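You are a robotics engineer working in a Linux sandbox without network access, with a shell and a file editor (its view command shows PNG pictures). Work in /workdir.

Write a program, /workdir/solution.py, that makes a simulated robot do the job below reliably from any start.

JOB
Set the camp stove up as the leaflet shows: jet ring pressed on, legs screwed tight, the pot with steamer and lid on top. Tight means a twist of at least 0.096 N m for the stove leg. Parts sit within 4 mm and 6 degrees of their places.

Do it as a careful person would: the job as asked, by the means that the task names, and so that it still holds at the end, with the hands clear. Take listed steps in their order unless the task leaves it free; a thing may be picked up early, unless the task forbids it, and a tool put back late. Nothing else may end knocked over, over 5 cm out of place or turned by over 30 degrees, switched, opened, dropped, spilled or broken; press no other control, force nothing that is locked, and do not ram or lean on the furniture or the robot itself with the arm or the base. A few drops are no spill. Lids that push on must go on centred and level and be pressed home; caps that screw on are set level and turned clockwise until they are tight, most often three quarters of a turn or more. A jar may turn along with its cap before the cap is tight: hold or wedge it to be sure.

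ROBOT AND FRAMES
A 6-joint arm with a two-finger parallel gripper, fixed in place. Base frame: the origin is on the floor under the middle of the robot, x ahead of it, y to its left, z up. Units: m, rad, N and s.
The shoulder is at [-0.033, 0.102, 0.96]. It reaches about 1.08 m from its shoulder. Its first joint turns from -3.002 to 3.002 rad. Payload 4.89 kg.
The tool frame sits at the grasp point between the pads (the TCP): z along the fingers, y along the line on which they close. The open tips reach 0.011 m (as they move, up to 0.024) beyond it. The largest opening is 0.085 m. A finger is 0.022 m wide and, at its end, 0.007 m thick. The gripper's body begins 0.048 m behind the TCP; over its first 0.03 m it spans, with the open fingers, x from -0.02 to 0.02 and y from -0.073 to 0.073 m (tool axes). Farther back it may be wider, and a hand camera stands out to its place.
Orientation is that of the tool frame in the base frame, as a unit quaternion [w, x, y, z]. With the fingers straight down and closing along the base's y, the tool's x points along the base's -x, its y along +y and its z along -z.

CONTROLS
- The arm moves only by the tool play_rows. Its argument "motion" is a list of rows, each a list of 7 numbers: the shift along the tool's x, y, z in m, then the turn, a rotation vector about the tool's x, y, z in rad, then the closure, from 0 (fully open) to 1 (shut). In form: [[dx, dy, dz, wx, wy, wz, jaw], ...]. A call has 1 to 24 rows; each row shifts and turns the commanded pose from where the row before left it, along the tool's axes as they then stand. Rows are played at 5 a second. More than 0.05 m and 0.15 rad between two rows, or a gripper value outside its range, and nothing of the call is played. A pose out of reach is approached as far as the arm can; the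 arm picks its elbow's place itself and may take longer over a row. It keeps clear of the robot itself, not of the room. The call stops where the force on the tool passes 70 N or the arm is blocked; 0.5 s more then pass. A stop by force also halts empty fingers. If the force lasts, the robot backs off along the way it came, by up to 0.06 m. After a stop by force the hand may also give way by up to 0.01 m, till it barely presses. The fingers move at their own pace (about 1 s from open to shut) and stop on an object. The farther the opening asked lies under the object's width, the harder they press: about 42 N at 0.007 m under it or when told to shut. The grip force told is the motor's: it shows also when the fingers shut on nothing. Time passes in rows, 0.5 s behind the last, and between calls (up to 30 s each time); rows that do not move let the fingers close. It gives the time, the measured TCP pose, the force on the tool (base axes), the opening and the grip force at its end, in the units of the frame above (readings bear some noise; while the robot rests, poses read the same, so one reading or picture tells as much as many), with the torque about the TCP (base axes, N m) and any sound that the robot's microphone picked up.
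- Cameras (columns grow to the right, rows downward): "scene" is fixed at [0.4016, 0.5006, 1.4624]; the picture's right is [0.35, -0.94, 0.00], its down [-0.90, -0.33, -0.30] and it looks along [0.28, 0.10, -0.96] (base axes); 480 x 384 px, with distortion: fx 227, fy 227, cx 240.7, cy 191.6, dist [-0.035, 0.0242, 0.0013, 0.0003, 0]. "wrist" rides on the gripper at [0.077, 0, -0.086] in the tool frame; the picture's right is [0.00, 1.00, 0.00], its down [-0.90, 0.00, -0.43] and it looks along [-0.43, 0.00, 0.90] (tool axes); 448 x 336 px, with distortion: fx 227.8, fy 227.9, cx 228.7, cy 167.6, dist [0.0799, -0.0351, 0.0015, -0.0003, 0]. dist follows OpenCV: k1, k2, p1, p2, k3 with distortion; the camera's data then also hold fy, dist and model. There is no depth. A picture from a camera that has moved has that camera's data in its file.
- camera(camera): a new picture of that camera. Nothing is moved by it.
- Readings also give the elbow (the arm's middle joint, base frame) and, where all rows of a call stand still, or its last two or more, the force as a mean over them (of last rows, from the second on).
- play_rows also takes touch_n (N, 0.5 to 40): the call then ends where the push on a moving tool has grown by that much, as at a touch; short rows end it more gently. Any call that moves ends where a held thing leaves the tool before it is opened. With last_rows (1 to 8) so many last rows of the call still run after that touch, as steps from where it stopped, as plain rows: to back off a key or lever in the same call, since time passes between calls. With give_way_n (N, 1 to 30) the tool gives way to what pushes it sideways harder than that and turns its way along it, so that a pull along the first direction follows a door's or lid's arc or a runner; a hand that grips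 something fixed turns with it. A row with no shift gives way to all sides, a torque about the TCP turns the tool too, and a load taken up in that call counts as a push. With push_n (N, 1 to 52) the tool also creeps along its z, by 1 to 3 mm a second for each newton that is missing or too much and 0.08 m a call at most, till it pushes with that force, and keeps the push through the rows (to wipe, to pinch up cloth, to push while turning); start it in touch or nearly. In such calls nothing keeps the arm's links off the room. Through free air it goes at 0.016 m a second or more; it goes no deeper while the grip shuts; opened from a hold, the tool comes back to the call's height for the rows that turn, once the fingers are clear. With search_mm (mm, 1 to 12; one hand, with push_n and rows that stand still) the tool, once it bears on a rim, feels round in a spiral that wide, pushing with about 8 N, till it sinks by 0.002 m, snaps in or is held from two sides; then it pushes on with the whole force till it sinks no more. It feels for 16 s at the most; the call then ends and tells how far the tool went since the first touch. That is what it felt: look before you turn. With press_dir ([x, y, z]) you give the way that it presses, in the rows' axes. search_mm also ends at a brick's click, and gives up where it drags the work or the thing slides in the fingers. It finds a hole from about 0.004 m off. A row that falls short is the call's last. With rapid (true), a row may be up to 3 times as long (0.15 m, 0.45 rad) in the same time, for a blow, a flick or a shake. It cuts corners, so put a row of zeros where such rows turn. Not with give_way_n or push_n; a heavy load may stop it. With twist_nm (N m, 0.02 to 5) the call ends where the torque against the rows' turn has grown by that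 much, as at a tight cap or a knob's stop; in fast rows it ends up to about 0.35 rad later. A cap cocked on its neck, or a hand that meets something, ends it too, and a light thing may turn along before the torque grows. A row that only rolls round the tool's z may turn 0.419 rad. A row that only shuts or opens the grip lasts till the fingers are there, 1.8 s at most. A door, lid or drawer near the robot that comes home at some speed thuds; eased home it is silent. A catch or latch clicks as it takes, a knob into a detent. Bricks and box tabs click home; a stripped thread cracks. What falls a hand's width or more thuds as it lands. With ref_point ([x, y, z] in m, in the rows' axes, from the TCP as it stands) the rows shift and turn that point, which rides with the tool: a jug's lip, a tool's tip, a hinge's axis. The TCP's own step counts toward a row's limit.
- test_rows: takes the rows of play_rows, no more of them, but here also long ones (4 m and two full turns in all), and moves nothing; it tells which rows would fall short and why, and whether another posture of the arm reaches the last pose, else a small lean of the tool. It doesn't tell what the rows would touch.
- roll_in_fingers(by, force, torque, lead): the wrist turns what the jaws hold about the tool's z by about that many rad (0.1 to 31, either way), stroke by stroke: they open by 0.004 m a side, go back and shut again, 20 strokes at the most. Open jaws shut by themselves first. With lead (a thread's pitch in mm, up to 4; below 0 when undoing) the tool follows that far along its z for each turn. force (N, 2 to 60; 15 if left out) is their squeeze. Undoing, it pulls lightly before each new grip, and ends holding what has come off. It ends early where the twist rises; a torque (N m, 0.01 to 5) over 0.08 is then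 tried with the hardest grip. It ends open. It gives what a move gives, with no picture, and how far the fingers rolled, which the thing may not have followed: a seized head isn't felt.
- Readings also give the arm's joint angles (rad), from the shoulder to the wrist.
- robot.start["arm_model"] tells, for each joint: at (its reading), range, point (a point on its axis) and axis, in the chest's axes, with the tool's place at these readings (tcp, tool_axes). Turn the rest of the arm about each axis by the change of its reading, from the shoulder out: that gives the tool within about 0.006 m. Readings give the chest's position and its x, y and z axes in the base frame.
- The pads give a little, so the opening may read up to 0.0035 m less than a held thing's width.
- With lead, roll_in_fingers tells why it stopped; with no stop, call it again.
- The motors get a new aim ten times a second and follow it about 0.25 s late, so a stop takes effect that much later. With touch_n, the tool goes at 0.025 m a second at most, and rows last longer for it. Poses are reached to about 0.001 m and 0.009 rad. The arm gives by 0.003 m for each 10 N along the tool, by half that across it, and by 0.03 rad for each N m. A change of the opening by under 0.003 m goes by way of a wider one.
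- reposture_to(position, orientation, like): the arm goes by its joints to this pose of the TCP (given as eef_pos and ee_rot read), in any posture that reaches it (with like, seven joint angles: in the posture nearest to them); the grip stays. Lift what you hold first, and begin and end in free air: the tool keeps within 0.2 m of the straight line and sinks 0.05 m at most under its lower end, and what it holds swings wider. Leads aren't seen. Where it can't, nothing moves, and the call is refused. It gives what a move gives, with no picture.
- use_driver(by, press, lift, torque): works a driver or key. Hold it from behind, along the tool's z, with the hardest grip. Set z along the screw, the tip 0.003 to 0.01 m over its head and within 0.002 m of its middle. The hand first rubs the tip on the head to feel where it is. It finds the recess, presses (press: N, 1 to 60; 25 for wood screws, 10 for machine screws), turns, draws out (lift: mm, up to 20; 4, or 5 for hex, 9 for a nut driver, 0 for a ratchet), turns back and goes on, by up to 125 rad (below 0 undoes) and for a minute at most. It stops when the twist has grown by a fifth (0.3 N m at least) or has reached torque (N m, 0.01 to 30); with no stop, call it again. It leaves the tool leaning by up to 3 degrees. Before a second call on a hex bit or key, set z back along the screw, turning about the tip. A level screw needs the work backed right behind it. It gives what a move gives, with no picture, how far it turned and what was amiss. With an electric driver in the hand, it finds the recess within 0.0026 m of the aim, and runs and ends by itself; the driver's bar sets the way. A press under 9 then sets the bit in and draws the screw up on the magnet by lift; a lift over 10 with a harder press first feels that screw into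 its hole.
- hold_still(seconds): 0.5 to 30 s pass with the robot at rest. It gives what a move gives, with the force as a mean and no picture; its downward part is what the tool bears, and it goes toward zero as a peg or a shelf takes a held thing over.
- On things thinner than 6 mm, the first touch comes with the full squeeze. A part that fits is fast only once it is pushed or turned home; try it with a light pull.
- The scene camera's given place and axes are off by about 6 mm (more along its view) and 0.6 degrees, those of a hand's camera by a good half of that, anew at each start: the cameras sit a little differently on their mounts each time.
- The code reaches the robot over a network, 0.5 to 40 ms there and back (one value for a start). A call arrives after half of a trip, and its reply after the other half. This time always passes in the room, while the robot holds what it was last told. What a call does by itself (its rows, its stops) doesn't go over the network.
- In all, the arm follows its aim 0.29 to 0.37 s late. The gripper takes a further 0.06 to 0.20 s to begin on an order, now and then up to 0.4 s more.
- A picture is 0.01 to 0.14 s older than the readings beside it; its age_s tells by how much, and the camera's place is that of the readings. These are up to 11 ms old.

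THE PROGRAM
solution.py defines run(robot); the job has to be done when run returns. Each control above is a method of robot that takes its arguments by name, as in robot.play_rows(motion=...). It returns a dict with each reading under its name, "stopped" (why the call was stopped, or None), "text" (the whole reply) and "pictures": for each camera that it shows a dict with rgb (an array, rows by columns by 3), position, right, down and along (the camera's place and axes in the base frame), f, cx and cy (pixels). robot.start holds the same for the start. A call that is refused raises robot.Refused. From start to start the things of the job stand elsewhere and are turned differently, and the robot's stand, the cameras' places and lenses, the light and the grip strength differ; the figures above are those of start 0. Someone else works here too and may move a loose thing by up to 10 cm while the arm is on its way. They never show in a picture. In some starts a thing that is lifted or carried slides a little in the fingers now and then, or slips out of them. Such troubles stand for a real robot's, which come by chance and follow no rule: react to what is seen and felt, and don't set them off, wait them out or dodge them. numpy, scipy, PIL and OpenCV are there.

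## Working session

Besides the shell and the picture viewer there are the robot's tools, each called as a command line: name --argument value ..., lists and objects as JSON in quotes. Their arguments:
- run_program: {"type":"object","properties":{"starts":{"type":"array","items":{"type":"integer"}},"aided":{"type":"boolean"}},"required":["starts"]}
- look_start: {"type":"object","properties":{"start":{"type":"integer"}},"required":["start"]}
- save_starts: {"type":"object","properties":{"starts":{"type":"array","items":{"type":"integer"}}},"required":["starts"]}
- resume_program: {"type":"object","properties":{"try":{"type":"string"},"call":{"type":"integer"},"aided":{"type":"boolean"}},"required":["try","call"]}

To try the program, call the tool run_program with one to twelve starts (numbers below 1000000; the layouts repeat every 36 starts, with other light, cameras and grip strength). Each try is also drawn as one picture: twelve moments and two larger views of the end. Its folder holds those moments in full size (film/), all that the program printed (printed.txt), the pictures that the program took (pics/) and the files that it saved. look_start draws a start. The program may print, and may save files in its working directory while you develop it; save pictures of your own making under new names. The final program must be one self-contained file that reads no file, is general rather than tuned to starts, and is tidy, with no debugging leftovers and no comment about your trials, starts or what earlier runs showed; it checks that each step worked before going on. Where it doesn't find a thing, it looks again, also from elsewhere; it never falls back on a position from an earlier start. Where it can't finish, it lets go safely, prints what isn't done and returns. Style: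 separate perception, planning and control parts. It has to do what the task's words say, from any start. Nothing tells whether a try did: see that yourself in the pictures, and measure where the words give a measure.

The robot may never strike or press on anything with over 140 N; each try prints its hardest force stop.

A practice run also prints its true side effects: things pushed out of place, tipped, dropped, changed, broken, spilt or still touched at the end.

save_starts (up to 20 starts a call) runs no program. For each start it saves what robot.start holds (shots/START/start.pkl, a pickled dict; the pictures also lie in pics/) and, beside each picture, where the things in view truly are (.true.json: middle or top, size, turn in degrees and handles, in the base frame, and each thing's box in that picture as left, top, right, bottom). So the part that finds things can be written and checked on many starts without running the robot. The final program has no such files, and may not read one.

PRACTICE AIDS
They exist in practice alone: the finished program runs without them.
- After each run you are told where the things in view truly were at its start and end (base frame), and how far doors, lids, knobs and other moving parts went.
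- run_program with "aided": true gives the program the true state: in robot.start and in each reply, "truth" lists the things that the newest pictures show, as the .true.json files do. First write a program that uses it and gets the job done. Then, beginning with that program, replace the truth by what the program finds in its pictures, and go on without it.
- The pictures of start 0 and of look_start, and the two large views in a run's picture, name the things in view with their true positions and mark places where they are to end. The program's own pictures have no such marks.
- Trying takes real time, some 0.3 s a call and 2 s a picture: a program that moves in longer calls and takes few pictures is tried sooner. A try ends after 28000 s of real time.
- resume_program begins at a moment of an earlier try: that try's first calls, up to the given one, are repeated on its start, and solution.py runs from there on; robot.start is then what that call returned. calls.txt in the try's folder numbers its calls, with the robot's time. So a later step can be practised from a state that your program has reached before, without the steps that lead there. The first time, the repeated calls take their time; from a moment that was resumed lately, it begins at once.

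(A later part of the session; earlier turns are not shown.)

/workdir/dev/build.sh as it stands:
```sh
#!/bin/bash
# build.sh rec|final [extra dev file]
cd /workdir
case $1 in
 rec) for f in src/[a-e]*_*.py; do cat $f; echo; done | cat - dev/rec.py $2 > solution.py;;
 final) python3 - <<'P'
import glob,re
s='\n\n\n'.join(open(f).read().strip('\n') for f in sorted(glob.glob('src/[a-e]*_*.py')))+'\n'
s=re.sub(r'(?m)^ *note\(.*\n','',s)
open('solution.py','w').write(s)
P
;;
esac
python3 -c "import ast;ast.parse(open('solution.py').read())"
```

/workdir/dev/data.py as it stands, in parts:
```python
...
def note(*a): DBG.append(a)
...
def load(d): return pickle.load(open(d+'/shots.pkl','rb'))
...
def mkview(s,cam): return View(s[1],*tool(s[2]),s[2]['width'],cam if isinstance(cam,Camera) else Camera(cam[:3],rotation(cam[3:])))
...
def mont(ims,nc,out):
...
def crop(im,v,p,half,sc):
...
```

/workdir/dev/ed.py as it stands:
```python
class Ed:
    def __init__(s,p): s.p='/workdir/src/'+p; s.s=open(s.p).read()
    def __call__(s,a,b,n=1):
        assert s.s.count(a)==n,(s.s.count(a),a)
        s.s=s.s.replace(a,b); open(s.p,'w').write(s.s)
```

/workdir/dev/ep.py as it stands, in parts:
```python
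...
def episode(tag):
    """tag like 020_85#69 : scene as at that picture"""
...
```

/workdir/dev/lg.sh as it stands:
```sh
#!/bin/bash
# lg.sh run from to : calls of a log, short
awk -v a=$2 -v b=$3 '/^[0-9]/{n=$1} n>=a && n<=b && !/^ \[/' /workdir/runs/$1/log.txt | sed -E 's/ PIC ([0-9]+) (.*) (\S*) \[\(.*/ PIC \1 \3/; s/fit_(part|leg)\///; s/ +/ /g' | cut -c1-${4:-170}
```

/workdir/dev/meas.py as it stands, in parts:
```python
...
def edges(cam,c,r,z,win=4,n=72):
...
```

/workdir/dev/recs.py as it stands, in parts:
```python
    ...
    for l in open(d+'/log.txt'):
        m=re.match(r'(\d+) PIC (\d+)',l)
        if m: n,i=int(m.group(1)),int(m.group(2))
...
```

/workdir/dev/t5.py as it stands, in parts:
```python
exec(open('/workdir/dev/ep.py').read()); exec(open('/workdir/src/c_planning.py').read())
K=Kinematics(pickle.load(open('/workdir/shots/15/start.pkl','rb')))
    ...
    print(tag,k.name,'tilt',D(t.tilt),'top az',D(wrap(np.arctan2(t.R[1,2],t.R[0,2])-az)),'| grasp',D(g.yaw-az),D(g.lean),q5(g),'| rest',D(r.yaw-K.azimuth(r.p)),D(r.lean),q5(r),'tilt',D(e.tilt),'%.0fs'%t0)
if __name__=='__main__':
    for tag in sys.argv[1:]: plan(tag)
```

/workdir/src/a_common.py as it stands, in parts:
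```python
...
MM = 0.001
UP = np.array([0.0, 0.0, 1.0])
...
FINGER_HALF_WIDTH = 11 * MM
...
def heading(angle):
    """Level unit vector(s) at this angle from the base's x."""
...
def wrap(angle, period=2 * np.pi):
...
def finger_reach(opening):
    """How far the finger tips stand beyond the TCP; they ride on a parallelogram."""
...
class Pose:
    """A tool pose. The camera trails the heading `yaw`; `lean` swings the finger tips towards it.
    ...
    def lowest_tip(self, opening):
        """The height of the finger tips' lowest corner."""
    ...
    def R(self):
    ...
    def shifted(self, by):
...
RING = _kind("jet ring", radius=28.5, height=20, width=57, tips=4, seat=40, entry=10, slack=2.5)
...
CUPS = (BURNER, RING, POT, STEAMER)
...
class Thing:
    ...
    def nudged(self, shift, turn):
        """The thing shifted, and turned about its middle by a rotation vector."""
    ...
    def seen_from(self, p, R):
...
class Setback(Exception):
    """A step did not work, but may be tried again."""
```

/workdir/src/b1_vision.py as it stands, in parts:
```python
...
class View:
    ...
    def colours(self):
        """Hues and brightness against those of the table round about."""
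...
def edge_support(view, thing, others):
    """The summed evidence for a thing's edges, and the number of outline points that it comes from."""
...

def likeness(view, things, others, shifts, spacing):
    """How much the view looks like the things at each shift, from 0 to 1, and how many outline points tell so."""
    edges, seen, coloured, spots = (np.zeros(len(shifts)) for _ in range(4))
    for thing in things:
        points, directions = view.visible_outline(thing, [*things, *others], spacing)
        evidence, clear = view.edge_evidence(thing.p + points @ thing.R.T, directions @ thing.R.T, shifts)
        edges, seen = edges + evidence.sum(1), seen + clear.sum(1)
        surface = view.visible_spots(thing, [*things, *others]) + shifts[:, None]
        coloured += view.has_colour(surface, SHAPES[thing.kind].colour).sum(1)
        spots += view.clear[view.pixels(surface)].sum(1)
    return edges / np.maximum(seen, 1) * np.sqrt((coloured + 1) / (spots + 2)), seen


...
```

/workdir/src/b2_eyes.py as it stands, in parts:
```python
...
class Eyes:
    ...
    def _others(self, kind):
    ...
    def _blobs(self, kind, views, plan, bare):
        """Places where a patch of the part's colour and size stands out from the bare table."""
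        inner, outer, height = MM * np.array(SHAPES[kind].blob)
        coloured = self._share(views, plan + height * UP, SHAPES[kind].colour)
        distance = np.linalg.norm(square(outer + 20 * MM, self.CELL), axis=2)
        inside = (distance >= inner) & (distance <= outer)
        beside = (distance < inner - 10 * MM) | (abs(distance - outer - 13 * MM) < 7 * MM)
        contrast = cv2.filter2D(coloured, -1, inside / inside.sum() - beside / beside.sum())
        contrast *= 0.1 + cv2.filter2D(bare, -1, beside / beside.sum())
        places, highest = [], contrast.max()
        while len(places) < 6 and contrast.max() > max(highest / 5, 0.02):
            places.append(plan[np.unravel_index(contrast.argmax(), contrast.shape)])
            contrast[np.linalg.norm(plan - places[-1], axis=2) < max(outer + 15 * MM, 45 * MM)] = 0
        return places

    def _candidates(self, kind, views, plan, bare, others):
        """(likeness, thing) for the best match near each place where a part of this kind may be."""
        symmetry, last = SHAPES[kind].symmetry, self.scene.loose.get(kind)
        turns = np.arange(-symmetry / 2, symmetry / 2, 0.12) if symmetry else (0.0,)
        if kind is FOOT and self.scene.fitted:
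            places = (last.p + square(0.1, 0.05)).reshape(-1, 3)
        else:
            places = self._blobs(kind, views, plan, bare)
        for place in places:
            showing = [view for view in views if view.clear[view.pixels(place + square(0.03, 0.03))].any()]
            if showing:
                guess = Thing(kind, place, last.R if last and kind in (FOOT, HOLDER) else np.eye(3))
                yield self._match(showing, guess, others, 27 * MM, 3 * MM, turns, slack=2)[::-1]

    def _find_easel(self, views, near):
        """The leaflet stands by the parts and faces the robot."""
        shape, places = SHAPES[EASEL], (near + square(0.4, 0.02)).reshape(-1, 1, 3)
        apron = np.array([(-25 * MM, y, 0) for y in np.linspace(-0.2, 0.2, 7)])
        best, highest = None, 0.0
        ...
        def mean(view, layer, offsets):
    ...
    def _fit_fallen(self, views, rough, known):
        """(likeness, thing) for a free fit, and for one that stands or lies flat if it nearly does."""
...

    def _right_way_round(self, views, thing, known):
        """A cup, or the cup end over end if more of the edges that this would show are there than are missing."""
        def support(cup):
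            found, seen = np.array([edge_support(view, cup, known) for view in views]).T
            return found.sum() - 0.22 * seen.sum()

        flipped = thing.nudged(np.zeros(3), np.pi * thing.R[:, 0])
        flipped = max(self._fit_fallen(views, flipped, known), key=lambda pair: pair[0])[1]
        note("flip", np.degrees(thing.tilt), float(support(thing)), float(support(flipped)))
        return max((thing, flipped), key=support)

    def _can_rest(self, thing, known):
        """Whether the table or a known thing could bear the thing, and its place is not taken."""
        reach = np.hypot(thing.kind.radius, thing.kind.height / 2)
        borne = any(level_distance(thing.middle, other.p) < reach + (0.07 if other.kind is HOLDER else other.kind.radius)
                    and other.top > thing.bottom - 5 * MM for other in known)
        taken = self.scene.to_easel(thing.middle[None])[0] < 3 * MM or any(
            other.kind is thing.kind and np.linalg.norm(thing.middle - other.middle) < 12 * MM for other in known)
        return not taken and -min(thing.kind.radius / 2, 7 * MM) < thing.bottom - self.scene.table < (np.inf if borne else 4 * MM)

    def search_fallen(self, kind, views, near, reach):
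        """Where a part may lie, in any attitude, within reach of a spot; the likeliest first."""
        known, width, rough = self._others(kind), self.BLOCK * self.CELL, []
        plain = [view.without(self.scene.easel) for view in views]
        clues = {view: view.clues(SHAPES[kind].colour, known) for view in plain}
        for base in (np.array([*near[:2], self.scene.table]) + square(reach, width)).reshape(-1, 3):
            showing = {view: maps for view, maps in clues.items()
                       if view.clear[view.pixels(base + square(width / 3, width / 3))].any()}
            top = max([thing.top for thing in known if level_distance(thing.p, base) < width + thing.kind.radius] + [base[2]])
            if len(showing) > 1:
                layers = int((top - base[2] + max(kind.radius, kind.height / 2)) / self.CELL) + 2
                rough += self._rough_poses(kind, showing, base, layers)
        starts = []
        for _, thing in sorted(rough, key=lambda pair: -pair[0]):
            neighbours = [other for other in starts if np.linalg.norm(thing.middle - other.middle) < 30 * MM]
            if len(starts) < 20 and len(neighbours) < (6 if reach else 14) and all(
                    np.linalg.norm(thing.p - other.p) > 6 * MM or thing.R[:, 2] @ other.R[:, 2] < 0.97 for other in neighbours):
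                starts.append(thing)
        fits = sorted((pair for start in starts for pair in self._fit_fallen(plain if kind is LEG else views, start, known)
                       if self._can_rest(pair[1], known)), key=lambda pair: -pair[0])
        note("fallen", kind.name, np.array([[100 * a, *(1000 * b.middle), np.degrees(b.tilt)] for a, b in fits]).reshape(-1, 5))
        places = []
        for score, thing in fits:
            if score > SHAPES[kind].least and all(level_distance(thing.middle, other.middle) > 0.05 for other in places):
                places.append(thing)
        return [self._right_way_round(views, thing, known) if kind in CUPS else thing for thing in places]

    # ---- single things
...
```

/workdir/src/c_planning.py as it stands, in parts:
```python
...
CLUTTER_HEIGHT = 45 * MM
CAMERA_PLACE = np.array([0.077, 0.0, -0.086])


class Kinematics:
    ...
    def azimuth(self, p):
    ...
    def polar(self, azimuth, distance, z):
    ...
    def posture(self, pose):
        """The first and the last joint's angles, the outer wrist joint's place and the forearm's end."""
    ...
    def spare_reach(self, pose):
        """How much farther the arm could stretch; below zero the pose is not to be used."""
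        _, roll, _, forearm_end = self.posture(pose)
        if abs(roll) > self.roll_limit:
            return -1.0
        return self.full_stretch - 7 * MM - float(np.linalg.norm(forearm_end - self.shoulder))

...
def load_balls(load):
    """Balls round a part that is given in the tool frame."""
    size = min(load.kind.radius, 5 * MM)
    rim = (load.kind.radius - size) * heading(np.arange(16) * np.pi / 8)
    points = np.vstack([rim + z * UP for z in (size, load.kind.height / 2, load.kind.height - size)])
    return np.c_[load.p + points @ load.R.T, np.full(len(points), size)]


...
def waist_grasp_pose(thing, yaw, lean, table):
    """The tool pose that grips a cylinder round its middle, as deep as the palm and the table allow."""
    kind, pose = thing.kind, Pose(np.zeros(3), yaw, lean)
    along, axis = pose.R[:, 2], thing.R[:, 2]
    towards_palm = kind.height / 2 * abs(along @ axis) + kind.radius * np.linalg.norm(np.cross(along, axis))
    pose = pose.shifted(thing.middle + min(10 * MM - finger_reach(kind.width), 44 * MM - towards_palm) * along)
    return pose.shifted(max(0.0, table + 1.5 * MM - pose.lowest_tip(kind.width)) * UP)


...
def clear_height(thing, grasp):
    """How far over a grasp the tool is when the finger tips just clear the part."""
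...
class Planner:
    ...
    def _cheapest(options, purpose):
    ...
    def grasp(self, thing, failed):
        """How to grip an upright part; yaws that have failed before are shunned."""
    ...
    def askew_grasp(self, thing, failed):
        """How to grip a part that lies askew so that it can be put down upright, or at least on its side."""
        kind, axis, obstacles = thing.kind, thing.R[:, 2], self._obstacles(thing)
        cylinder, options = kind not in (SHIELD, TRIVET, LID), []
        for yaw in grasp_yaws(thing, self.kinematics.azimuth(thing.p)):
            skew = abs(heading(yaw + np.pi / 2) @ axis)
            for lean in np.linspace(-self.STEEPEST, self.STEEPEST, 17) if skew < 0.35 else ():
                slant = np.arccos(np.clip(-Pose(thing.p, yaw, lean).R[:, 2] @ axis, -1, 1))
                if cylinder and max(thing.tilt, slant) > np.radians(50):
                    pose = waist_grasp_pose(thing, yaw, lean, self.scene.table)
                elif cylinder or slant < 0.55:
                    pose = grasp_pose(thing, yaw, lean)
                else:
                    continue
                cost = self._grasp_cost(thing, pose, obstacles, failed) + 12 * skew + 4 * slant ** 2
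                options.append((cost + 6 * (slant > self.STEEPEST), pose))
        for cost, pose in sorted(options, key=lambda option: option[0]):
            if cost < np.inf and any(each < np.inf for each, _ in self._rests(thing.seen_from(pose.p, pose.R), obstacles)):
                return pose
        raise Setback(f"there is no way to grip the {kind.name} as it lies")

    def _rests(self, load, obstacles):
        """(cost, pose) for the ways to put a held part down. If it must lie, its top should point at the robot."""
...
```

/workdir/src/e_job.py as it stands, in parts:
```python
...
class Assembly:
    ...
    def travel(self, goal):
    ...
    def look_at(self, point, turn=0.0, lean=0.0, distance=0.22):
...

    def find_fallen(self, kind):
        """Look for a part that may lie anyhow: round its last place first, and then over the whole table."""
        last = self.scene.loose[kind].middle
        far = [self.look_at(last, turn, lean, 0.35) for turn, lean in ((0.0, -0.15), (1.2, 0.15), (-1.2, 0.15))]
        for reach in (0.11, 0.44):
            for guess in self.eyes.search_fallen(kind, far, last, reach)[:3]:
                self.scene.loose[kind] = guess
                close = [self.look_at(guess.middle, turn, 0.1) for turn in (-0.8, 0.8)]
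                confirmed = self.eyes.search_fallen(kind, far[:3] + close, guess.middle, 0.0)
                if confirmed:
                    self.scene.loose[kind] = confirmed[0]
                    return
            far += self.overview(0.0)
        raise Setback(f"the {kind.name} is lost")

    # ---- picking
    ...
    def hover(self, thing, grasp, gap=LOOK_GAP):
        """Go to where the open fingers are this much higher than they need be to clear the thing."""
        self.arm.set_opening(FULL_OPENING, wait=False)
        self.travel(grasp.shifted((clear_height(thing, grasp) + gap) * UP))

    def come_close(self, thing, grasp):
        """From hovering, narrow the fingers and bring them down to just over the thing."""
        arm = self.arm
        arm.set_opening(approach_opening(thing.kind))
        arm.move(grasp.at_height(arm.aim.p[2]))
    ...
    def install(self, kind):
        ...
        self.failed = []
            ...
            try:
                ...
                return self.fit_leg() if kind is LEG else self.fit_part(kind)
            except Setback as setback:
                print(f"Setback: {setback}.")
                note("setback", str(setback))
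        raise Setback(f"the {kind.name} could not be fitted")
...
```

```bash
cd /workdir; cp -r src dev/src_1515; cat > /tmp/e1.py <<'P'
exec(open('/workdir/dev/ed.py').read())
v=Ed('b1_vision.py')
v('''def likeness(view, things, others, shifts, spacing):''','''def unevenness(view, cup):
    """How far the brightness within a cup's upper rim departs from an even slope, or None if that does not show."""
    disc = np.vstack([share * heading(np.arange(24) * np.pi / 12) for share in np.linspace(0.2, 0.75, 8)])
    pixels = view.pixels(cup.p + (cup.kind.radius * disc + cup.kind.height * UP) @ cup.R.T)
    shows, sight = view.clear[pixels], view.eye - cup.middle
    if shows.mean() < 0.5 or cup.R[:, 2] @ sight < 0.25 * np.linalg.norm(sight):
        return None
    plane, brightness = (disc + UP)[shows], view.brightness[pixels][shows]
    return float(np.std(brightness - plane @ np.linalg.lstsq(plane, brightness, rcond=None)[0]))


def likeness(view, things, others, shifts, spacing):''')
e=Ed('b2_eyes.py')
a=e.s.index('    def _right_way_round'); b=e.s.index('    def _can_rest')
e(e.s[a:b],'')
e('''        return [self._right_way_round(views, thing, known) if kind in CUPS else thing for thing in places]
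''','''        return places

    def right_way_round(self, cup, views):
        """A cup, or the same cup end over end, whichever suits the end that the views show.

        A base shows as an even patch. The ring is open at both ends, but its underside shows more edges.
        """
        known = self._others(cup.kind)
        flipped = cup.nudged(np.zeros(3), np.pi * cup.R[:, 0])
        flipped = max(self._fit_fallen(views, flipped, known), key=lambda pair: pair[0])[1]
        averted, facing = sorted((cup, flipped), key=lambda each: each.R[:, 2] @ (views[-1].eye - each.middle))
        if cup.kind is RING:
            found, expected = sum(np.subtract(edge_support(view, averted, known), edge_support(view, facing, known))
                                  for view in views)
            note("flip", np.degrees(cup.tilt), float(found), float(expected))
            return averted if found > (0.25 + 0.35 * np.sin(cup.tilt)) * expected else facing
        values = [value for value in (unevenness(view, facing) for view in views) if value is not None]
        note("flip", np.degrees(cup.tilt), *values)
        return cup if not values else facing if np.mean(values) > 0.08 else averted
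''')
c=Ed('c_planning.py')
c('''        if abs(roll) > self.roll_limit:
''','''        if abs(roll) > self.roll_limit or np.linalg.norm(pose.p + pose.R @ CAMERA_PLACE - forearm_end) < CAMERA_BERTH:
''')
c('''CAMERA_PLACE = np.array([0.077, 0.0, -0.086])
''','''CAMERA_PLACE = np.array([0.077, 0.0, -0.086])
CAMERA_BERTH = 0.147     # the camera keeps this far from the end of the forearm
''')
c('''    rim = (load.kind.radius - size) * heading(np.arange(16) * np.pi / 8)
    points = np.vstack([rim + z * UP for z in (size, load.kind.height / 2, load.kind.height - size)])
''','''    rim = (load.kind.radius - size) * heading(np.arange(16) * np.pi / 8)
    disc = np.vstack([rim, rim[::2] / 2, np.zeros(3)])
    points = np.vstack([disc + size * UP, rim + load.kind.height / 2 * UP, disc + (load.kind.height - size) * UP])
''')
c('''    """The tool pose that grips a cylinder round its middle, as deep as the palm and the table allow."""''',
'''    """The tool pose that grips a cylinder round its middle, as deep as the palm and the table allow.

    Fingers that come from the side of its top stay above its underside, so that it can be stood up.
    """''')
c('''    return pose.shifted(max(0.0, table + 1.5 * MM - pose.lowest_tip(kind.width)) * UP)
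''','''    pose = pose.shifted(max(0.0, table + 1.5 * MM - pose.lowest_tip(kind.width)) * UP)
    tips = pose.p + finger_reach(kind.width) * along
    lowest = (tips - thing.p) @ axis - FINGER_HALF_WIDTH * abs(pose.R[:, 0] @ axis)
    return pose.shifted(max(0.0, 1.5 * MM - lowest) * axis) if along @ axis < -0.45 else pose
''')
c('''        for cost, pose in sorted(options, key=lambda option: option[0]):
            if cost < np.inf and any(each < np.inf for each, _ in self._rests(thing.seen_from(pose.p, pose.R), obstacles)):
                return pose
        raise Setback(f"there is no way to grip the {kind.name} as it lies")
''','''        totals = []
        for cost, pose in sorted(options, key=lambda option: option[0])[:30]:
            if cost < min((total for total, _ in totals), default=np.inf) - 4:
                rests = self._rests(thing.seen_from(pose.p, pose.R), obstacles)
                totals.append((cost + min(each for each, _ in rests), pose))
        return self._cheapest(totals, f"grip the {kind.name} as it lies")
''')
j=Ed('e_job.py')
j('''                if confirmed:
                    self.scene.loose[kind] = confirmed[0]
                    return
''','''                if confirmed:
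                    thing = self.scene.loose[kind] = confirmed[0]
                    if kind in CUPS:
                        self.scene.loose[kind] = self.eyes.right_way_round(thing, self.end_views(thing) or close)
                    return
''')
j('''    def find_fallen(self, kind):''','''    def end_views(self, thing):
        """Views of the nearer end of a thing, if it lies on its side."""
        turn = wrap(np.arctan2(thing.R[1, 2], thing.R[0, 2]) - self.kinematics.azimuth(thing.p), np.pi)
        return [self.look_at(thing.middle, turn + aside, 0.45) for aside in (-0.3, 0.3) if np.sin(thing.tilt) > 0.7]

    def find_fallen(self, kind):''')
j('''        self.travel(grasp.shifted((clear_height(thing, grasp) + gap) * UP))
''','''        try:
            self.travel(grasp.shifted((clear_height(thing, grasp) + gap) * UP))
        except Setback:
            self.failed.append(grasp.yaw)
            raise
''')
j('''        except Setback as setback:
            print(f"Stopped: {setback}. Not fitted: {', '.join(kind.name for kind in self.to_do)}.")
''','''        except Exception as trouble:
            note("trouble", __import__("traceback").format_exc())
            print(f"Stopped: {trouble}. Not fitted: {', '.join(kind.name for kind in self.to_do)}.")
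''')
P
python3 /tmp/e1.py; cat dev/data.py; cat > /tmp/t.py <<'P'
exec(open('/workdir/dev/t5.py').read().split("if __name__")[0])
for lean in (0,.25,.5,.8,1.05,-.2,-.5,-1.05):
    print(lean,[round(float(np.linalg.norm((p:=Pose(K.polar(.8,.8,.85),.8+y,lean)).p+p.R@CAMERA_PLACE-K.posture(p)[3])),3) for y in np.radians([-165,-135,-90,-45,0,45,90,135,165])])
P
python3 /tmp/t.py
```

```text
import os
os.environ['OMP_NUM_THREADS']=os.environ['OPENBLAS_NUM_THREADS']='1'
import pickle,glob,os,sys,numpy as np,cv2
from PIL import Image
np.set_printoptions(suppress=True,precision=2,linewidth=200)
DBG=[]
def note(*a): DBG.append(a)
for f in sorted(glob.glob('/workdir/src/[ab]*.py')): exec(compile(open(f).read(),f,'exec'))
exec(open('/workdir/dev/aid_eyes.py').read().split('class TruthEyes')[0])
def load(d): return pickle.load(open(d+'/shots.pkl','rb'))
def tool(o):
    q=o['ee_rot']; return np.array(o['eef_pos']),Rotation.from_quat([*q[1:],q[0]]).as_matrix()
def mkview(s,cam): return View(s[1],*tool(s[2]),s[2]['width'],cam if isinstance(cam,Camera) else Camera(cam[:3],rotation(cam[3:])))
def truths(s): return [true_thing(t) for t in s[2]['truth'] or [] if t['name'] in NAMES and 'foot_top_z' in t]
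def draw(v,things,sc=2,col=(255,255,0),im=None,others=()):
    if im is None:
        im=cv2.resize(v.rgb,None,fx=sc,fy=sc,interpolation=cv2.INTER_CUBIC)
        m=cv2.resize(v.clear.astype(np.uint8),None,fx=sc,fy=sc,interpolation=cv2.INTER_NEAREST); im[cv2.morphologyEx(m,cv2.MORPH_GRADIENT,np.ones((2,2)))>0]=(0,255,255)
    for t in things:
        p,d=v.visible_outline(t,[*things,*others],3*MM)
        for u in (v.project(t.p+p@t.R.T)+.5)*sc-.5: cv2.circle(im,(int(round(u[0]*8)),int(round(u[1]*8))),6,col,-1,cv2.LINE_AA,3)
    return im
def mont(ims,nc,out):
    ims=list(ims)
    while len(ims)%nc: ims.append(ims[0]*0)
    Image.fromarray(np.vstack([np.hstack(ims[r:r+nc]) for r in range(0,len(ims),nc)])).save(out)
FULL=sorted(glob.glob('/workdir/runs/016*'))
ALL=sorted(glob.glob('/workdir/runs/014*'))+FULL
def truemount(d):
    return pickle.load(open('/workdir/dev/mounts.pkl','rb'))[os.path.basename(d)]
cv2.setNumThreads(1)
KIND={k.name:k for k in SHAPES}
def loadcal(d):
    a=pickle.load(open(d+'/cal.pkl','rb')); sc=Scene(); E=Eyes(sc); E.camera.shift,E.camera.turn,E.camera.tint,sc.table=a[:4]
    sc.loose={KIND[k]:Thing(KIND[k],*v) for k,v in a[4].items()}; sc.easel=a[5] and Thing(EASEL,*a[5]); sc.clutter=a[6]; return E,sc
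def crop(im,v,p,half,sc):
    u=((v.project(p)+.5)*sc).astype(int); im=np.pad(im,((half,half),(half,half),(0,0))); u=np.clip(u,0,[im.shape[1]-2*half,im.shape[0]-2*half]); return im[u[1]:u[1]+2*half,u[0]:u[0]+2*half].copy()
0 [0.284, 0.29, 0.276, 0.24, 0.199, 0.18, 0.201, 0.243, 0.268]
0.25 [0.276, 0.275, 0.258, 0.228, 0.203, 0.204, 0.23, 0.257, 0.27]
0.5 [0.268, 0.26, 0.236, 0.211, 0.208, 0.228, 0.256, 0.27, 0.272]
0.8 [0.26, 0.244, 0.209, 0.186, 0.215, 0.254, 0.284, 0.283, 0.274]
1.05 [0.254, 0.232, 0.188, 0.161, 0.221, 0.271, 0.304, 0.292, 0.275]
-0.2 [0.291, 0.301, 0.287, 0.247, 0.196, 0.162, 0.178, 0.231, 0.266]
-0.5 [0.301, 0.316, 0.299, 0.253, 0.193, 0.137, 0.143, 0.213, 0.263]
-1.05 [0.314, 0.333, 0.301, 0.255, 0.192, 0.109, 0.095, 0.196, 0.26]
```

```bash
cd /workdir; python3 dev/recs.py 'runs/022*' | cut -c1-900; python3 dev/recs.py 'runs/019*'
```

```text
022_start122
[54 #16 burner 90/90] [82 #21 burner 180/0 err [0 0 6]] [117 #28 jet rin 90/90] [144 #33 jet rin 90/90] [168 #38 jet rin 90/90] [192 #43 jet rin 90/90] [216 #48 jet rin 90/90] SB 216 the jet ring does not stay upright; [263 #55 pot 90/90] [290 #60 pot UNLISTED/0.00] [323 #67 steamer UNLISTED/80.14] [352 #72 steamer UNLISTED/80.14] [377 #77 steamer UNLISTED/0.00] 
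022_start123
[54 #16 burner 90/90] [81 #21 burner 180/176] [107 #26 burner 90/90] [131 #31 burner 0/0] [164 #38 jet rin 90/90] [192 #43 jet rin 90/90] [218 #48 jet rin 90/90] [244 #53 jet rin 90/90] [271 #58 jet rin 90/90] SB 271 the jet ring does not stay upright; SB 294 the arm did not get where it was sent; [311 #65 pot 0/0] [342 #72 steamer 80/80] [369 #77 steamer 80/80] [394 #82 steamer 0/0 z0.78] 
022_start124
[55 #16 burner 90/90] [82 #21 burner 180/0 err [0 0 4]] [115 #28 jet rin 90/90] [143 #33 jet rin 90/89] [168 #38 jet rin 90/90] [194 #43 jet rin 90/90] [220 #48 jet rin 90/90] SB 220 the jet ring does not stay upright; [268 #55 pot 90/90] [295 #60 pot 180/0] [328 #67 steamer 80/81] [355 #72 steamer 80/81] [380 #77 steamer 0/3] 
022_start125
[53 #16 burner 90/90] [81 #21 burner UNLISTED/180.00] [107 #26 burner 90/90] [131 #31 burner 0/0] [163 #38 jet rin 90/90] [191 #43 jet rin 180/180] [216 #48 jet rin 90/90] [240 #53 jet rin 0/0] [273 #60 pot 90/90] [300 #65 pot UNLISTED/0.00] [332 #72 steamer UNLISTED/80.61] SB 332 the arm did not get where it was sent; [348 #77 steamer UNLISTED/80.49] [373 #82 steamer UNLISTED/0.00] 

019_start110
SB 235 a move was stopped (stopped in row 2: the held; [256 #56 pot 0/0] 
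019_start112
SB 228 a move was stopped (stopped in row 9: the held; [248 #57 pot 0/0] 
019_start113
SB 236 a move was stopped (stopped in row 3: the held; [256 #56 pot 0/0] SB 281 a move was stopped (stopped in row 7: the held; [301 #68 steamer 0/0] 
019_start114

019_start115

019_start85
SB 86 the arm did not get where it was sent; [104 #29 leg 0/0 z0.745] SB 104 the arm did not get where it was sent; [122 #34 leg 0/0 z0.745] SB 122 the arm did not get where it was sent; [141 #39 leg 0/0 z0.745] SB 159 there is no way to put the leg on; [182 #48 leg 0/0] SB 182 a move was stopped (stopped in row 1: the force; [199 #53 leg 0/0] SB 199 a move was stopped (stopped in row 4: the held; 
```

```bash
cd /workdir; timeout 550 python3 dev/t5.py 022_122#28 022_123#38 022_124#28 022_125#38 022_122#67 022_124#67 022_123#16 2>&1 | tail -12; dev/build.sh rec dev/flip.py
```

```text
022_122#28 jet ring tilt 90 top az 136 | grasp -44 52 (-0.56, np.float64(0.5)) | rest 135 -38 (-0.42, np.float64(-2.5)) tilt 0 17s
022_123#38 jet ring tilt 90 top az -45 | grasp 120 37 (0.41, np.float64(-2.5)) | rest -74 -52 (0.64, np.float64(0.7)) tilt 15 12s
022_124#28 jet ring tilt 90 top az 31 | grasp -149 37 (-0.34, np.float64(2.7)) | rest -59 -53 (0.49, np.float64(0.5)) tilt 0 10s
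022_125#38 jet ring tilt 90 top az 76 | grasp -104 52 (-0.75, np.float64(2.1)) | rest 105 -38 (-0.59, np.float64(-1.9)) tilt 0 7s
022_122#67 steamer tilt 80 top az 107 | grasp -73 52 (-0.77, np.float64(1.2)) | rest -120 -28 (0.45, np.float64(1.9)) tilt 0 13s
022_124#67 steamer tilt 81 top az 152 | grasp -28 52 (-0.35, np.float64(0.3)) | rest 105 -28 (-0.46, np.float64(-1.9)) tilt 0 22s
022_123#16 burner tilt 90 top az -45 | grasp 135 37 (0.29, np.float64(-2.7)) | rest -60 -52 (0.51, np.float64(0.5)) tilt 0 9s
```

run_program --starts '[122,123,124,125]' --aided true

```text
start 122: the program ran to its end; ended at 1070 s after 377 calls; force stops 0; side effects: none; picture: runs/023_start122/film.png
truly, at the start (base frame, m): stove foot middle [0.551, 0.439, 0.751], turned 47.0 degrees; brass burner middle [0.408, 0.501, 0.758], turned 141.0 degrees; wick tube middle [0.456, 0.558, 0.76], turned -141.0 degrees; wind shield middle [0.724, 0.381, 0.769], turned -37.0 degrees; trivet middle [0.394, 0.645, 0.745], turned 75.0 degrees; enamel pot middle [0.7, 0.563, 0.773], turned -27.0 degrees; steamer basket middle [0.937, 0.338, 0.76], turned -144.0 degrees; pot lid middle [0.787, 0.214, 0.753], turned -143.0 degrees; jet ring middle [0.591, 0.833, 0.75], turned -136.0 degrees; stove leg middle [0.557, 0.684, 0.789], turned -49.0 degrees; stove leg middle [0.588, 0.648, 0.789], turned -49.0 degrees; stove leg middle [0.62, 0.611, 0.789], turned -49.0 degrees
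truly, at the end (base frame, m): stove foot middle [0.551, 0.439, 0.751], turned 47.0 degrees; brass burner middle [0.407, 0.5, 0.758], turned 144.0 degrees; wick tube middle [0.456, 0.558, 0.76], turned -141.0 degrees; wind shield middle [0.724, 0.381, 0.769], turned -37.0 degrees; trivet middle [0.394, 0.645, 0.745], turned 75.0 degrees; enamel pot middle [0.7, 0.565, 0.773], turned -167.0 degrees; steamer basket middle [0.937, 0.338, 0.76], turned -144.0 degrees; pot lid middle [0.787, 0.214, 0.753], turned -143.0 degrees; jet ring middle [0.592, 0.833, 0.75], turned -128.0 degrees; stove leg middle [0.557, 0.684, 0.789], turned -49.0 degrees; stove leg middle [0.588, 0.648, 0.789], turned -49.0 degrees; stove leg middle [0.62, 0.611, 0.789], turned -49.0 degrees; trail meal pack middle [0.962, 0.228, 0.753], turned -43.0 degrees; breakfast muesli pack middle [0.85, 0.119, 0.756], turned -47.0 degrees; mini lunch box middle [1.021, 0.16, 0.759], turned -48.0 degrees; snack peanut pack middle [0.91, 0.052, 0.752], turned -42.0 degrees
flip steamer the arm did not get where it was sent
rec steamer the arm did not get where it was sent
The stove is set up.
The hand could not be cleared: the arm did not get where it was sent.

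start 123: the program ran to its end; ended at 1276 s after 449 calls; force stops 0; side effects: none; picture: runs/023_start123/film.png
truly, at the start (base frame, m): stove foot middle [0.69, 0.631, 0.751], turned -51.0 degrees; brass burner middle [0.589, 0.552, 0.758], turned -127.0 degrees; wick tube middle [0.493, 0.56, 0.76], turned -18.0 degrees; wind shield middle [0.617, 0.361, 0.769], turned 37.0 degrees; trivet middle [0.379, 0.666, 0.745], turned 120.0 degrees; enamel pot middle [0.806, 0.534, 0.773], turned -170.0 degrees; steamer basket middle [0.938, 0.437, 0.76], turned 11.0 degrees; pot lid middle [0.745, 0.28, 0.753], turned 152.0 degrees; jet ring middle [0.735, 0.426, 0.75], turned 87.0 degrees; stove leg middle [0.524, 0.768, 0.789], turned -37.0 degrees; stove leg middle [0.563, 0.739, 0.789], turned -37.0 degrees; stove leg middle [0.601, 0.71, 0.789], turned -37.0 degrees
truly, at the end (base frame, m): stove foot middle [0.69, 0.631, 0.751], turned -51.0 degrees; brass burner middle [0.589, 0.551, 0.758], turned 1.0 degrees; wick tube middle [0.493, 0.56, 0.76], turned -18.0 degrees; wind shield middle [0.616, 0.361, 0.769], turned 37.0 degrees; trivet middle [0.379, 0.666, 0.745], turned 120.0 degrees; enamel pot middle [0.807, 0.533, 0.773], turned 93.0 degrees; steamer basket middle [0.938, 0.436, 0.76], turned 10.0 degrees; pot lid middle [0.745, 0.28, 0.753], turned 152.0 degrees; jet ring middle [0.735, 0.426, 0.75], turned 91.0 degrees; stove leg middle [0.524, 0.768, 0.789], turned -37.0 degrees; stove leg middle [0.563, 0.739, 0.789], turned -37.0 degrees; stove leg middle [0.601, 0.71, 0.789], turned -37.0 degrees; trail meal pack middle [0.962, 0.299, 0.753], turned -43.0 degrees; breakfast muesli pack middle [0.85, 0.189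, 0.756], turned -47.0 degrees; mini lunch box middle [1.021, 0.231, 0.759], turned -48.0 degrees; snack peanut pack middle [0.91, 0.122, 0.752], turned -42.0 degrees
The stove is set up.

start 124: the program ran to its end; ended at 1330 s after 461 calls; force stops 0; side effects: none; picture: runs/023_start124/film.png
truly, at the start (base frame, m): stove foot middle [0.691, 0.544, 0.751], turned -35.0 degrees; brass burner middle [0.534, 0.441, 0.758], turned -155.0 degrees; wick tube middle [0.58, 0.813, 0.76], turned -159.0 degrees; wind shield middle [0.653, 0.351, 0.769], turned 53.0 degrees; trivet middle [0.332, 0.603, 0.745], turned 70.0 degrees; enamel pot middle [0.78, 0.42, 0.773], turned -23.0 degrees; steamer basket middle [0.927, 0.321, 0.76], turned 129.0 degrees; pot lid middle [0.79, 0.228, 0.753], turned 17.0 degrees; jet ring middle [0.483, 0.561, 0.75], turned 9.0 degrees; stove leg middle [0.547, 0.699, 0.789], turned -50.0 degrees; stove leg middle [0.578, 0.662, 0.789], turned -50.0 degrees; stove leg middle [0.609, 0.626, 0.789], turned -50.0 degrees
truly, at the end (base frame, m): stove foot middle [0.691, 0.544, 0.751], turned -35.0 degrees; brass burner middle [0.534, 0.439, 0.758], turned -150.0 degrees; wick tube middle [0.58, 0.813, 0.76], turned -159.0 degrees; wind shield middle [0.653, 0.351, 0.769], turned 53.0 degrees; trivet middle [0.332, 0.603, 0.745], turned 70.0 degrees; enamel pot middle [0.781, 0.42, 0.773], turned -48.0 degrees; steamer basket middle [0.931, 0.315, 0.778], turned -123.0 degrees; pot lid middle [0.79, 0.228, 0.753], turned 17.0 degrees; jet ring middle [0.481, 0.562, 0.75], turned -160.0 degrees; stove leg middle [0.547, 0.699, 0.789], turned -50.0 degrees; stove leg middle [0.578, 0.662, 0.789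], turned -50.0 degrees; stove leg middle [0.609, 0.626, 0.789], turned -50.0 degrees; trail meal pack middle [0.998, 0.264, 0.753], turned -43.0 degrees; breakfast muesli pack middle [0.885, 0.154, 0.756], turned -47.0 degrees; mini lunch box middle [1.056, 0.196, 0.759], turned -48.0 degrees; snack peanut pack middle [0.945, 0.087, 0.752], turned -42.0 degrees
rec pot the pot does not stay upright
flip steamer the arm did not get where it was sent
rec steamer the arm did not get where it was sent
The stove is set up.
The hand could not be cleared: the arm did not get where it was sent.

start 125: the program ran to its end; ended at 1370 s after 475 calls; force stops 0; side effects: none; picture: runs/023_start125/film.png
truly, at the start (base frame, m): stove foot middle [0.678, 0.542, 0.751], turned 54.0 degrees; brass burner middle [0.318, 0.617, 0.758], turned -173.0 degrees; wick tube middle [0.559, 0.468, 0.76], turned 23.0 degrees; wind shield middle [0.618, 0.353, 0.769], turned 41.0 degrees; trivet middle [0.492, 0.797, 0.745], turned 89.0 degrees; enamel pot middle [0.794, 0.43, 0.773], turned 153.0 degrees; steamer basket middle [0.922, 0.351, 0.76], turned 24.0 degrees; pot lid middle [0.759, 0.25, 0.753], turned -36.0 degrees; jet ring middle [0.47, 0.626, 0.75], turned -147.0 degrees; stove leg middle [0.528, 0.688, 0.789], turned -45.0 degrees; stove leg middle [0.562, 0.654, 0.789], turned -45.0 degrees; stove leg middle [0.596, 0.62, 0.789], turned -45.0 degrees; breakfast muesli pack middle [0.85, 0.119, 0.756], turned -47.0 degrees; snack peanut pack middle [0.91, 0.052, 0.752], turned -42.0 degrees
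truly, at the end (base frame, m): stove foot middle [0.678, 0.542, 0.751], turned 54.0 degrees; brass burner middle [0.318, 0.616, 0.758], turned -124.0 degrees; wick tube middle [0.559, 0.468, 0.76], turned 23.0 degrees; wind shield middle [0.618, 0.353, 0.769], turned 41.0 degrees; trivet middle [0.492, 0.797, 0.745], turned 89.0 degrees; enamel pot middle [0.797, 0.431, 0.773], turned 85.0 degrees; steamer basket middle [0.922, 0.352, 0.76], turned 12.0 degrees; pot lid middle [0.759, 0.25, 0.753], turned -36.0 degrees; jet ring middle [0.47, 0.625, 0.75], turned -152.0 degrees; stove leg middle [0.528, 0.688, 0.789], turned -45.0 degrees; stove leg middle [0.562, 0.654, 0.789], turned -45.0 degrees; stove leg middle [0.596, 0.62, 0.789], turned -45.0 degrees; trail meal pack middle [0.962, 0.229, 0.753], turned -43.0 degrees; breakfast muesli pack middle [0.85, 0.119, 0.756], turned -47.0 degrees; mini lunch box middle [1.021, 0.16, 0.759], turned -48.0 degrees; snack peanut pack middle [0.91, 0.052, 0.752], turned -42.0 degrees
The stove is set up.
```

```bash
cd /workdir; dev/build.sh final; python3 dev/recs.py 'runs/023*' | cut -c1-900; for d in runs/023*; do echo $d; grep -A1 '# flip' $d/log.txt | grep -v '^--' | sed -E 's/ +# //; s/\[.*\]//' | paste - - | awk '{$1="";print}' | tr '\n' ';'; echo; done
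```

```text
023_start122
[57 #18 burner 90/90] [85 #23 burner 180/180] [115 #30 burner 90/90] [139 #35 burner 0/0] [178 #44 jet rin 90/90] [209 #51 jet rin 90/90] [238 #56 jet rin 0/0] [274 #65 pot 90/90] [302 #70 pot 180/180] [332 #77 pot 90/90] [358 #82 pot 0/0] SB 364 the arm did not get where it was sent; SB 364 the arm did not get where it was sent; 
023_start123
[57 #18 burner 90/90] [86 #23 burner 180/175] [115 #30 burner 90/90] [139 #35 burner 0/0] [175 #44 jet rin 90/91] [203 #49 jet rin 180/180] [232 #56 jet rin 90/90] [256 #61 jet rin 0/0] [293 #70 pot 90/90] [325 #77 pot 90/90] [351 #82 pot 0/0] [387 #91 steamer 80/80] [418 #98 steamer 80/80] [445 #103 steamer 0/0] 
023_start124
[57 #18 burner 90/90] [84 #23 burner 180/178] [114 #30 burner 90/90] [139 #35 burner 0/0] [175 #44 jet rin 90/90] [202 #49 jet rin 180/180] [231 #56 jet rin 90/91] [257 #61 jet rin 0/0] [294 #70 pot 90/90] [324 #75 pot 180/180] [352 #82 pot 90/90] [379 #87 pot UNLISTED/180.00] [407 #94 pot 90/90] SB 407 the pot does not stay upright; SB 429 the arm did not get where it was sent; SB 429 the arm did not get where it was sent; 
023_start125
[56 #18 burner 90/90] [83 #23 burner 180/180] [113 #30 burner 90/89] [137 #35 burner 0/0] [172 #44 jet rin 90/90] [200 #49 jet rin 180/180] [229 #56 jet rin 90/90] [255 #61 jet rin 0/0] [292 #70 pot 90/90] [321 #75 pot 180/180] [349 #82 pot 90/90] [375 #87 pot 0/0] [414 #96 steamer 80/81] [446 #103 steamer 80/81] [471 #108 steamer 0/0] 
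runs/023_start122
 90.00 0.03 0.03 found burner 90.00; 180.00 0.01 0.01 found burner 180.00; 90.00 0.45 0.43 found burner 90.00; 0.00 0.61 0.58 found burner 0.00; 90.00 -2.29 98.00 found jet ring 90.00; 90.00 -0.31 100.00 found jet ring 90.00; 0.00 -8.81 127.00 found jet ring 0.00; 90.00 0.03 0.04 found pot 90.00; 180.00 0.01 0.01 found pot 180.00; 90.00 0.12 0.15 found pot 90.00; 0.00 0.53 0.50 found pot 0.00;
runs/023_start123
 90.00 0.03 0.04 found burner 90.00; 174.68 0.02 0.01 found burner 174.68; 90.00 0.38 0.40 found burner 90.00; 0.00 0.48 0.48 found burner 0.00; 90.00 55.96 99.00 found jet ring 90.99; 0.00 63.20 130.00 found jet ring 180.00; 90.00 27.42 98.00 found jet ring 90.00; 0.00 -9.35 132.00 found jet ring 0.00; 90.00 0.17 0.19 found pot 90.00; 90.00 0.18 0.23 found pot 90.00; 0.00 0.51 0.45 found pot 0.00; 79.82 0.18 0.22 found steamer 79.82; 80.06 0.16 0.21 found steamer 80.06; 0.00 0.29 0.27 found steamer 0.00;
runs/023_start124
 90.00 0.03 0.03 found burner 90.00; 177.99 0.01 0.01 found burner 177.99; 90.00 0.37 0.33 found burner 90.00; 0.00 0.57 0.43 found burner 0.00; 90.00 77.58 98.00 found jet ring 90.00; 0.00 78.61 131.00 found jet ring 180.00; 90.00 4.99 98.00 found jet ring 91.36; 0.00 3.37 130.00 found jet ring 0.00; 90.00 0.02 0.02 found pot 90.00; 0.00 0.02 0.01 found pot 180.00; 90.00 0.05 0.10 found pot 90.00; 0.00 0.02 0.01 found pot 180.00; 90.00 0.08 0.10 found pot 90.00;
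runs/023_start125
 90.00 0.03 0.03 found burner 90.00; 180.00 0.01 0.01 found burner 180.00; 89.42 0.45 0.43 found burner 89.42; 0.00 0.57 0.55 found burner 0.00; 90.00 73.72 99.00 found jet ring 90.00; 0.00 73.74 132.00 found jet ring 180.00; 90.00 2.92 98.00 found jet ring 90.00; 0.00 -18.33 131.00 found jet ring 0.00; 90.00 0.06 0.06 found pot 90.00; 180.00 0.02 0.01 found pot 180.00; 90.00 0.09 0.11 found pot 90.00; 0.00 0.50 0.50 found pot 0.00; 80.64 0.21 0.22 found steamer 80.64; 80.87 0.22 0.22 found steamer 80.87; 0.00 0.28 0.25 found steamer 0.00;
```

```bash
cd /workdir; dev/lg.sh 023_start122 358 380 200; echo; dev/lg.sh 023_start124 424 440 200
```

```text
358 PIC 82 _inst/recover/find_fallen/look_at
 # fallen pot [ 67.9 700. 564.8 773. 0. ] [ 67.7 700. 564.8 773. 0. ] [ 67.6 700. 564.8 773. 0. ]
 # flip 0.00 0.53 0.50
 # found pot [700. 564.8 773. ] 0.00
359 1031.9 steamer _inst/approach/hover/travel 13 [935.6 338.7 831.1] q6 -0.155 F [-0.6, 0.4, 0.2] T 0.04 w 85.0 
360 PIC 83 _inst/approach/drift
 # update steamer 0.42
361 1032.8 steamer _inst/approach/come_close 1 [935.4 338.7 831. ] q6 -0.155 F [0.3, 0.6, 0.0] T -0.02 w 85.0 
362 1033.6 steamer _inst/approach/come_close 1 [935.4 338.7 830.9] q6 -0.155 F [0.2, -0.2, -0.5] T 0.02 w 85.0 
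363 1035.7 steamer _inst/approach/come_close 7 {'touch_n': 5} [935.1 338.5 802.4] q6 -0.155 F [-0.2, 1.0, 0.4] T 0.0 w 85.0 
364 PIC 84 _inst/approach/drift
 # update steamer 0.43
365 1037.2 steamer _inst/raise_hand 4 [932.2 336.8 940.1] q6 -0.157 F [-1.6, -0.8, -0.7] T 0.0 w 85.0 
366 1060.5 steamer _inst/hover/travel 24 [846.8 305.6 940.6] q6 -0.962 F [0.6, 0.0, 0.0] T 0.01 w 85.0 {'out of reach, approached as far as the arm can': 'row 10 (row 10: joint 3 at its end (1 is at t
367 1061.3 steamer _inst/hover/travel 1 [849.1 317. 920.2] q6 -0.951 F [0.1, -0.2, -0.2] T -0.02 w 85.0 {'out of reach, approached as far as the arm can': 'row 1 (row 1: joint 3 at its end (1 is at th
368 1062.1 steamer _inst/hover/travel 9 [851.8 317.4 914.4] q6 -1.004 F [0.4, -0.2, 0.4] T 0.02 w 85.0 {'out of reach, approached as far as the arm can': 'row 1 (row 1: joint 3 at its end (1 is at the
369 1063.0 steamer _inst/hover/travel 9 [854.7 317.8 909.6] q6 -1.045 F [0.4, 0.3, -0.1] T -0.01 w 85.0 {'out of reach, approached as far as the arm can': 'row 1 (row 1: joint 3 at its end (1 is at th
 # setback the arm did not get where it was sent
370 1063.8 steamer _inst/recover/free_the_hand 1 [854.7 317.7 909.6] q6 -1.044 F [-0.7, -0.2, -0.2] T 0.03 w 85.0 
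371 1064.6 steamer _inst/recover/free_the_hand/raise_hand 3 [852.7 317.1 919.4] q6 -1.045 F [1.2, -0.6, -0.6] T -0.03 w 85.0 {'out of reach, approached as far as the arm can': 'row 1 (row 1: joint 3 a
372 1065.5 steamer _inst/recover/free_the_hand/raise_hand 2 [852. 315.5 931. ] q6 -1.056 F [-0.5, 0.2, 0.4] T -0.01 w 85.0 {'out of reach, approached as far as the arm can': 'row 1 (row 1: joint 3 at 
373 1066.3 steamer _inst/recover/free_the_hand/raise_hand 2 [849.8 315.2 940. ] q6 -1.056 F [-0.6, 0.1, -0.5] T 0.03 w 85.0 {'out of reach, approached as far as the arm can': 'row 1 (row 1: joint 3 at
 # setback the arm did not get where it was sent
374 1067.1 - free_the_hand 1 [849.7 315.2 940.1] q6 -1.056 F [-0.7, 0.1, 0.1] T 0.03 w 85.0 
375 1067.9 - free_the_hand/raise_hand 2 [847.5 314.3 949.7] q6 -1.061 F [-0.4, 0.5, 0.1] T -0.01 w 85.0 {'out of reach, approached as far as the arm can': 'row 1 (row 1: joint 3 at its end (1 is at th
376 1068.8 - free_the_hand/raise_hand 1 [846.4 313.8 953.8] q6 -1.061 F [0.1, 0.2, 0.5] T 0.01 w 85.0 {'out of reach, approached as far as the arm can': 'row 1 (row 1: joint 3 at its end (1 is at the 
377 1069.6 - free_the_hand/raise_hand 1 [845.8 312.5 957.7] q6 -1.061 F [0.4, -0.3, 0.5] T 0.04 w 85.0 {'out of reach, approached as far as the arm can': 'row 1 (row 1: joint 3 at its end (1 is at the

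424 1263.5 steamer _inst/approach/hover/travel 10 [925.2 323.2 829.2] q6 -0.161 F [-0.4, 0.3, 0.4] T 0.0 w 85.0 
425 PIC 95 _inst/approach/drift
 # update steamer 0.39
426 1264.5 steamer _inst/approach/come_close 1 [925.1 323.4 829.2] q6 -0.161 F [1.1, -1.1, 0.0] T 0.02 w 85.0 
427 1265.4 steamer _inst/approach/come_close 1 [926.3 323.2 829. ] q6 -0.161 F [1.0, -0.7, 1.5] T 0.02 w 85.0 
428 1267.5 steamer _inst/approach/come_close 7 {'touch_n': 5} [926.6 321.1 801.6] q6 -0.164 F [0.4, -0.3, 0.7] T -0.01 w 85.0 
429 PIC 96 _inst/approach/drift
 # update steamer 0.36
430 1269.1 steamer _inst/raise_hand 4 [914.5 315.9 937.8] q6 -0.166 F [-0.7, 0.0, 0.5] T 0.0 w 85.0 
431 1286.5 steamer _inst/hover/travel 10 [926.5 320.6 832.6] q6 0.175 F [0.1, 0.2, 0.0] T -0.01 w 85.0 
432 1287.4 steamer _inst/come_close 1 [926.3 320.6 832.1] q6 0.175 F [-0.7, -0.5, 1.1] T 0.02 w 85.0 
433 1288.3 steamer _inst/come_close 1 [926.3 320.6 832.2] q6 0.175 F [-0.3, 0.5, -1.1] T 0.0 w 85.0 
434 1290.4 steamer _inst/come_close 7 {'touch_n': 5} [926.5 322.4 804.9] q6 0.176 F [0.6, 0.5, -0.5] T 0.02 w 85.0 
435 1291.3 steamer _inst/take/close_on 1 [926.5 322.3 804.9] q6 0.176 F [0.7, -0.5, -0.5] T 0.02 w 85.0 
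436 1292.2 steamer _inst/take/close_on 1 [926.6 322.4 801.9] q6 0.176 F [-0.7, -0.2, 0.2] T 0.02 w 85.0 
437 1293.1 steamer _inst/take/close_on 1 [925.2 320.6 802.9] q6 0.176 F [-0.1, -0.2, 0.7] T 0.01 w 85.0 
438 1295.8 steamer _inst/take/close_on 10 {'touch_n': 5} [925.2 320.6 763.2] q6 0.176 F [0.0, -0.6, 0.3] T 0.01 w 85.0 
439 1297.8 steamer _inst/take/close_on 1 [925. 320.6 763.3] q6 0.176 F [0.3, 0.8, 2.9] T 0.01 w 78.2 
440 1299.1 steamer _inst/take 3 [925.8 320.8 797.6] q6 0.176 F [0.3, 0.5, -1.5] T 0.0 w 78.2 
```

```bash
cd /workdir; cat > dev/t6.py <<'P'
exec(open('/workdir/dev/ep.py').read())
import re
from multiprocessing import Pool
def one(a):
    tag,lab=a
    E,sc,sh,i,k=episode(tag); vs=[mkview(s,E.camera) for s in sh[i-1:i+1]]; known=E._others(k); t=sc.loose[k]
    f=max(E._fit_fallen(vs,t.nudged(np.zeros(3),np.pi*t.R[:,0]),known),key=lambda p:p[0])[1]
    o,m=sorted((t,f),key=lambda c:c.R[:,2]@(vs[-1].eye-c.middle))
    d=sum(np.subtract(edge_support(v,m,known),edge_support(v,o,known)) for v in vs)
    out=[]
    for lo,hi in((.2,.75),(.2,.85)):
        disc=np.vstack([s*heading(np.arange(24)*np.pi/12) for s in np.linspace(lo,hi,8)]); r=[]
        for v in vs:
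            px=v.pixels(m.p+(k.radius*disc+k.height*UP)@m.R.T); ok=v.clear[px]; B=v.brightness[px][ok]; A=(disc+UP)[ok]
            r.append([np.std(B-A@np.linalg.lstsq(A,B,rcond=None)[0]),B.std(),v.colours[px][ok,2].mean(),v.edges[px].max(1)[ok].mean()])
        out+=list(np.mean(r,0))
    return f"{k.name[:4]} {lab} {tag[4:]} d {d[0]:.0f}/{d[1]:.0f} {np.round(out,3)}", crop(vs[-1].rgb,vs[-1],m.middle,70,1)
if __name__=='__main__':
    tags=[]
    for d in sorted(glob.glob('runs/023*')):
        for l in open(d+'/log.txt'):
            m=re.match(r'(\d+) PIC (\d+)',l)
            if m: i=m.group(2)
            if re.match(r'   # found (pot).* (8|9)\d\.\d\d$',l): tags.append((d[5:].replace('start','')+'#'+i,''))
    R=Pool(2).map(one,tags)
    for r in R: print(r[0])
    mont([r[1] for r in R],5,'v/a.png')
P
python3 dev/t6.py
```

```text
pot  122#65 d 72/232 [ 0.04  0.05 -1.09  0.23  0.05  0.07 -1.1   0.22]
pot  122#77 d 136/233 [ 0.13  0.4  -1.47  0.23  0.15  0.42 -1.47  0.23]
pot  123#70 d 131/230 [ 0.18  0.58 -1.46  0.29  0.2   0.6  -1.45  0.27]
pot  123#77 d 134/230 [ 0.2   0.64 -1.52  0.3   0.23  0.67 -1.51  0.28]
pot  124#70 d 70/231 [ 0.02  0.04 -0.58  0.16  0.03  0.05 -0.58  0.15]
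pot  124#82 d 132/231 [ 0.08  0.23 -1.26  0.23  0.09  0.26 -1.25  0.23]
pot  124#94 d 129/231 [ 0.09  0.28 -1.29  0.21  0.1   0.31 -1.28  0.21]
pot  125#70 d 80/232 [ 0.06  0.08 -1.23  0.24  0.08  0.1  -1.25  0.23]
pot  125#82 d 140/230 [ 0.1   0.33 -1.42  0.21  0.11  0.36 -1.42  0.22]
```

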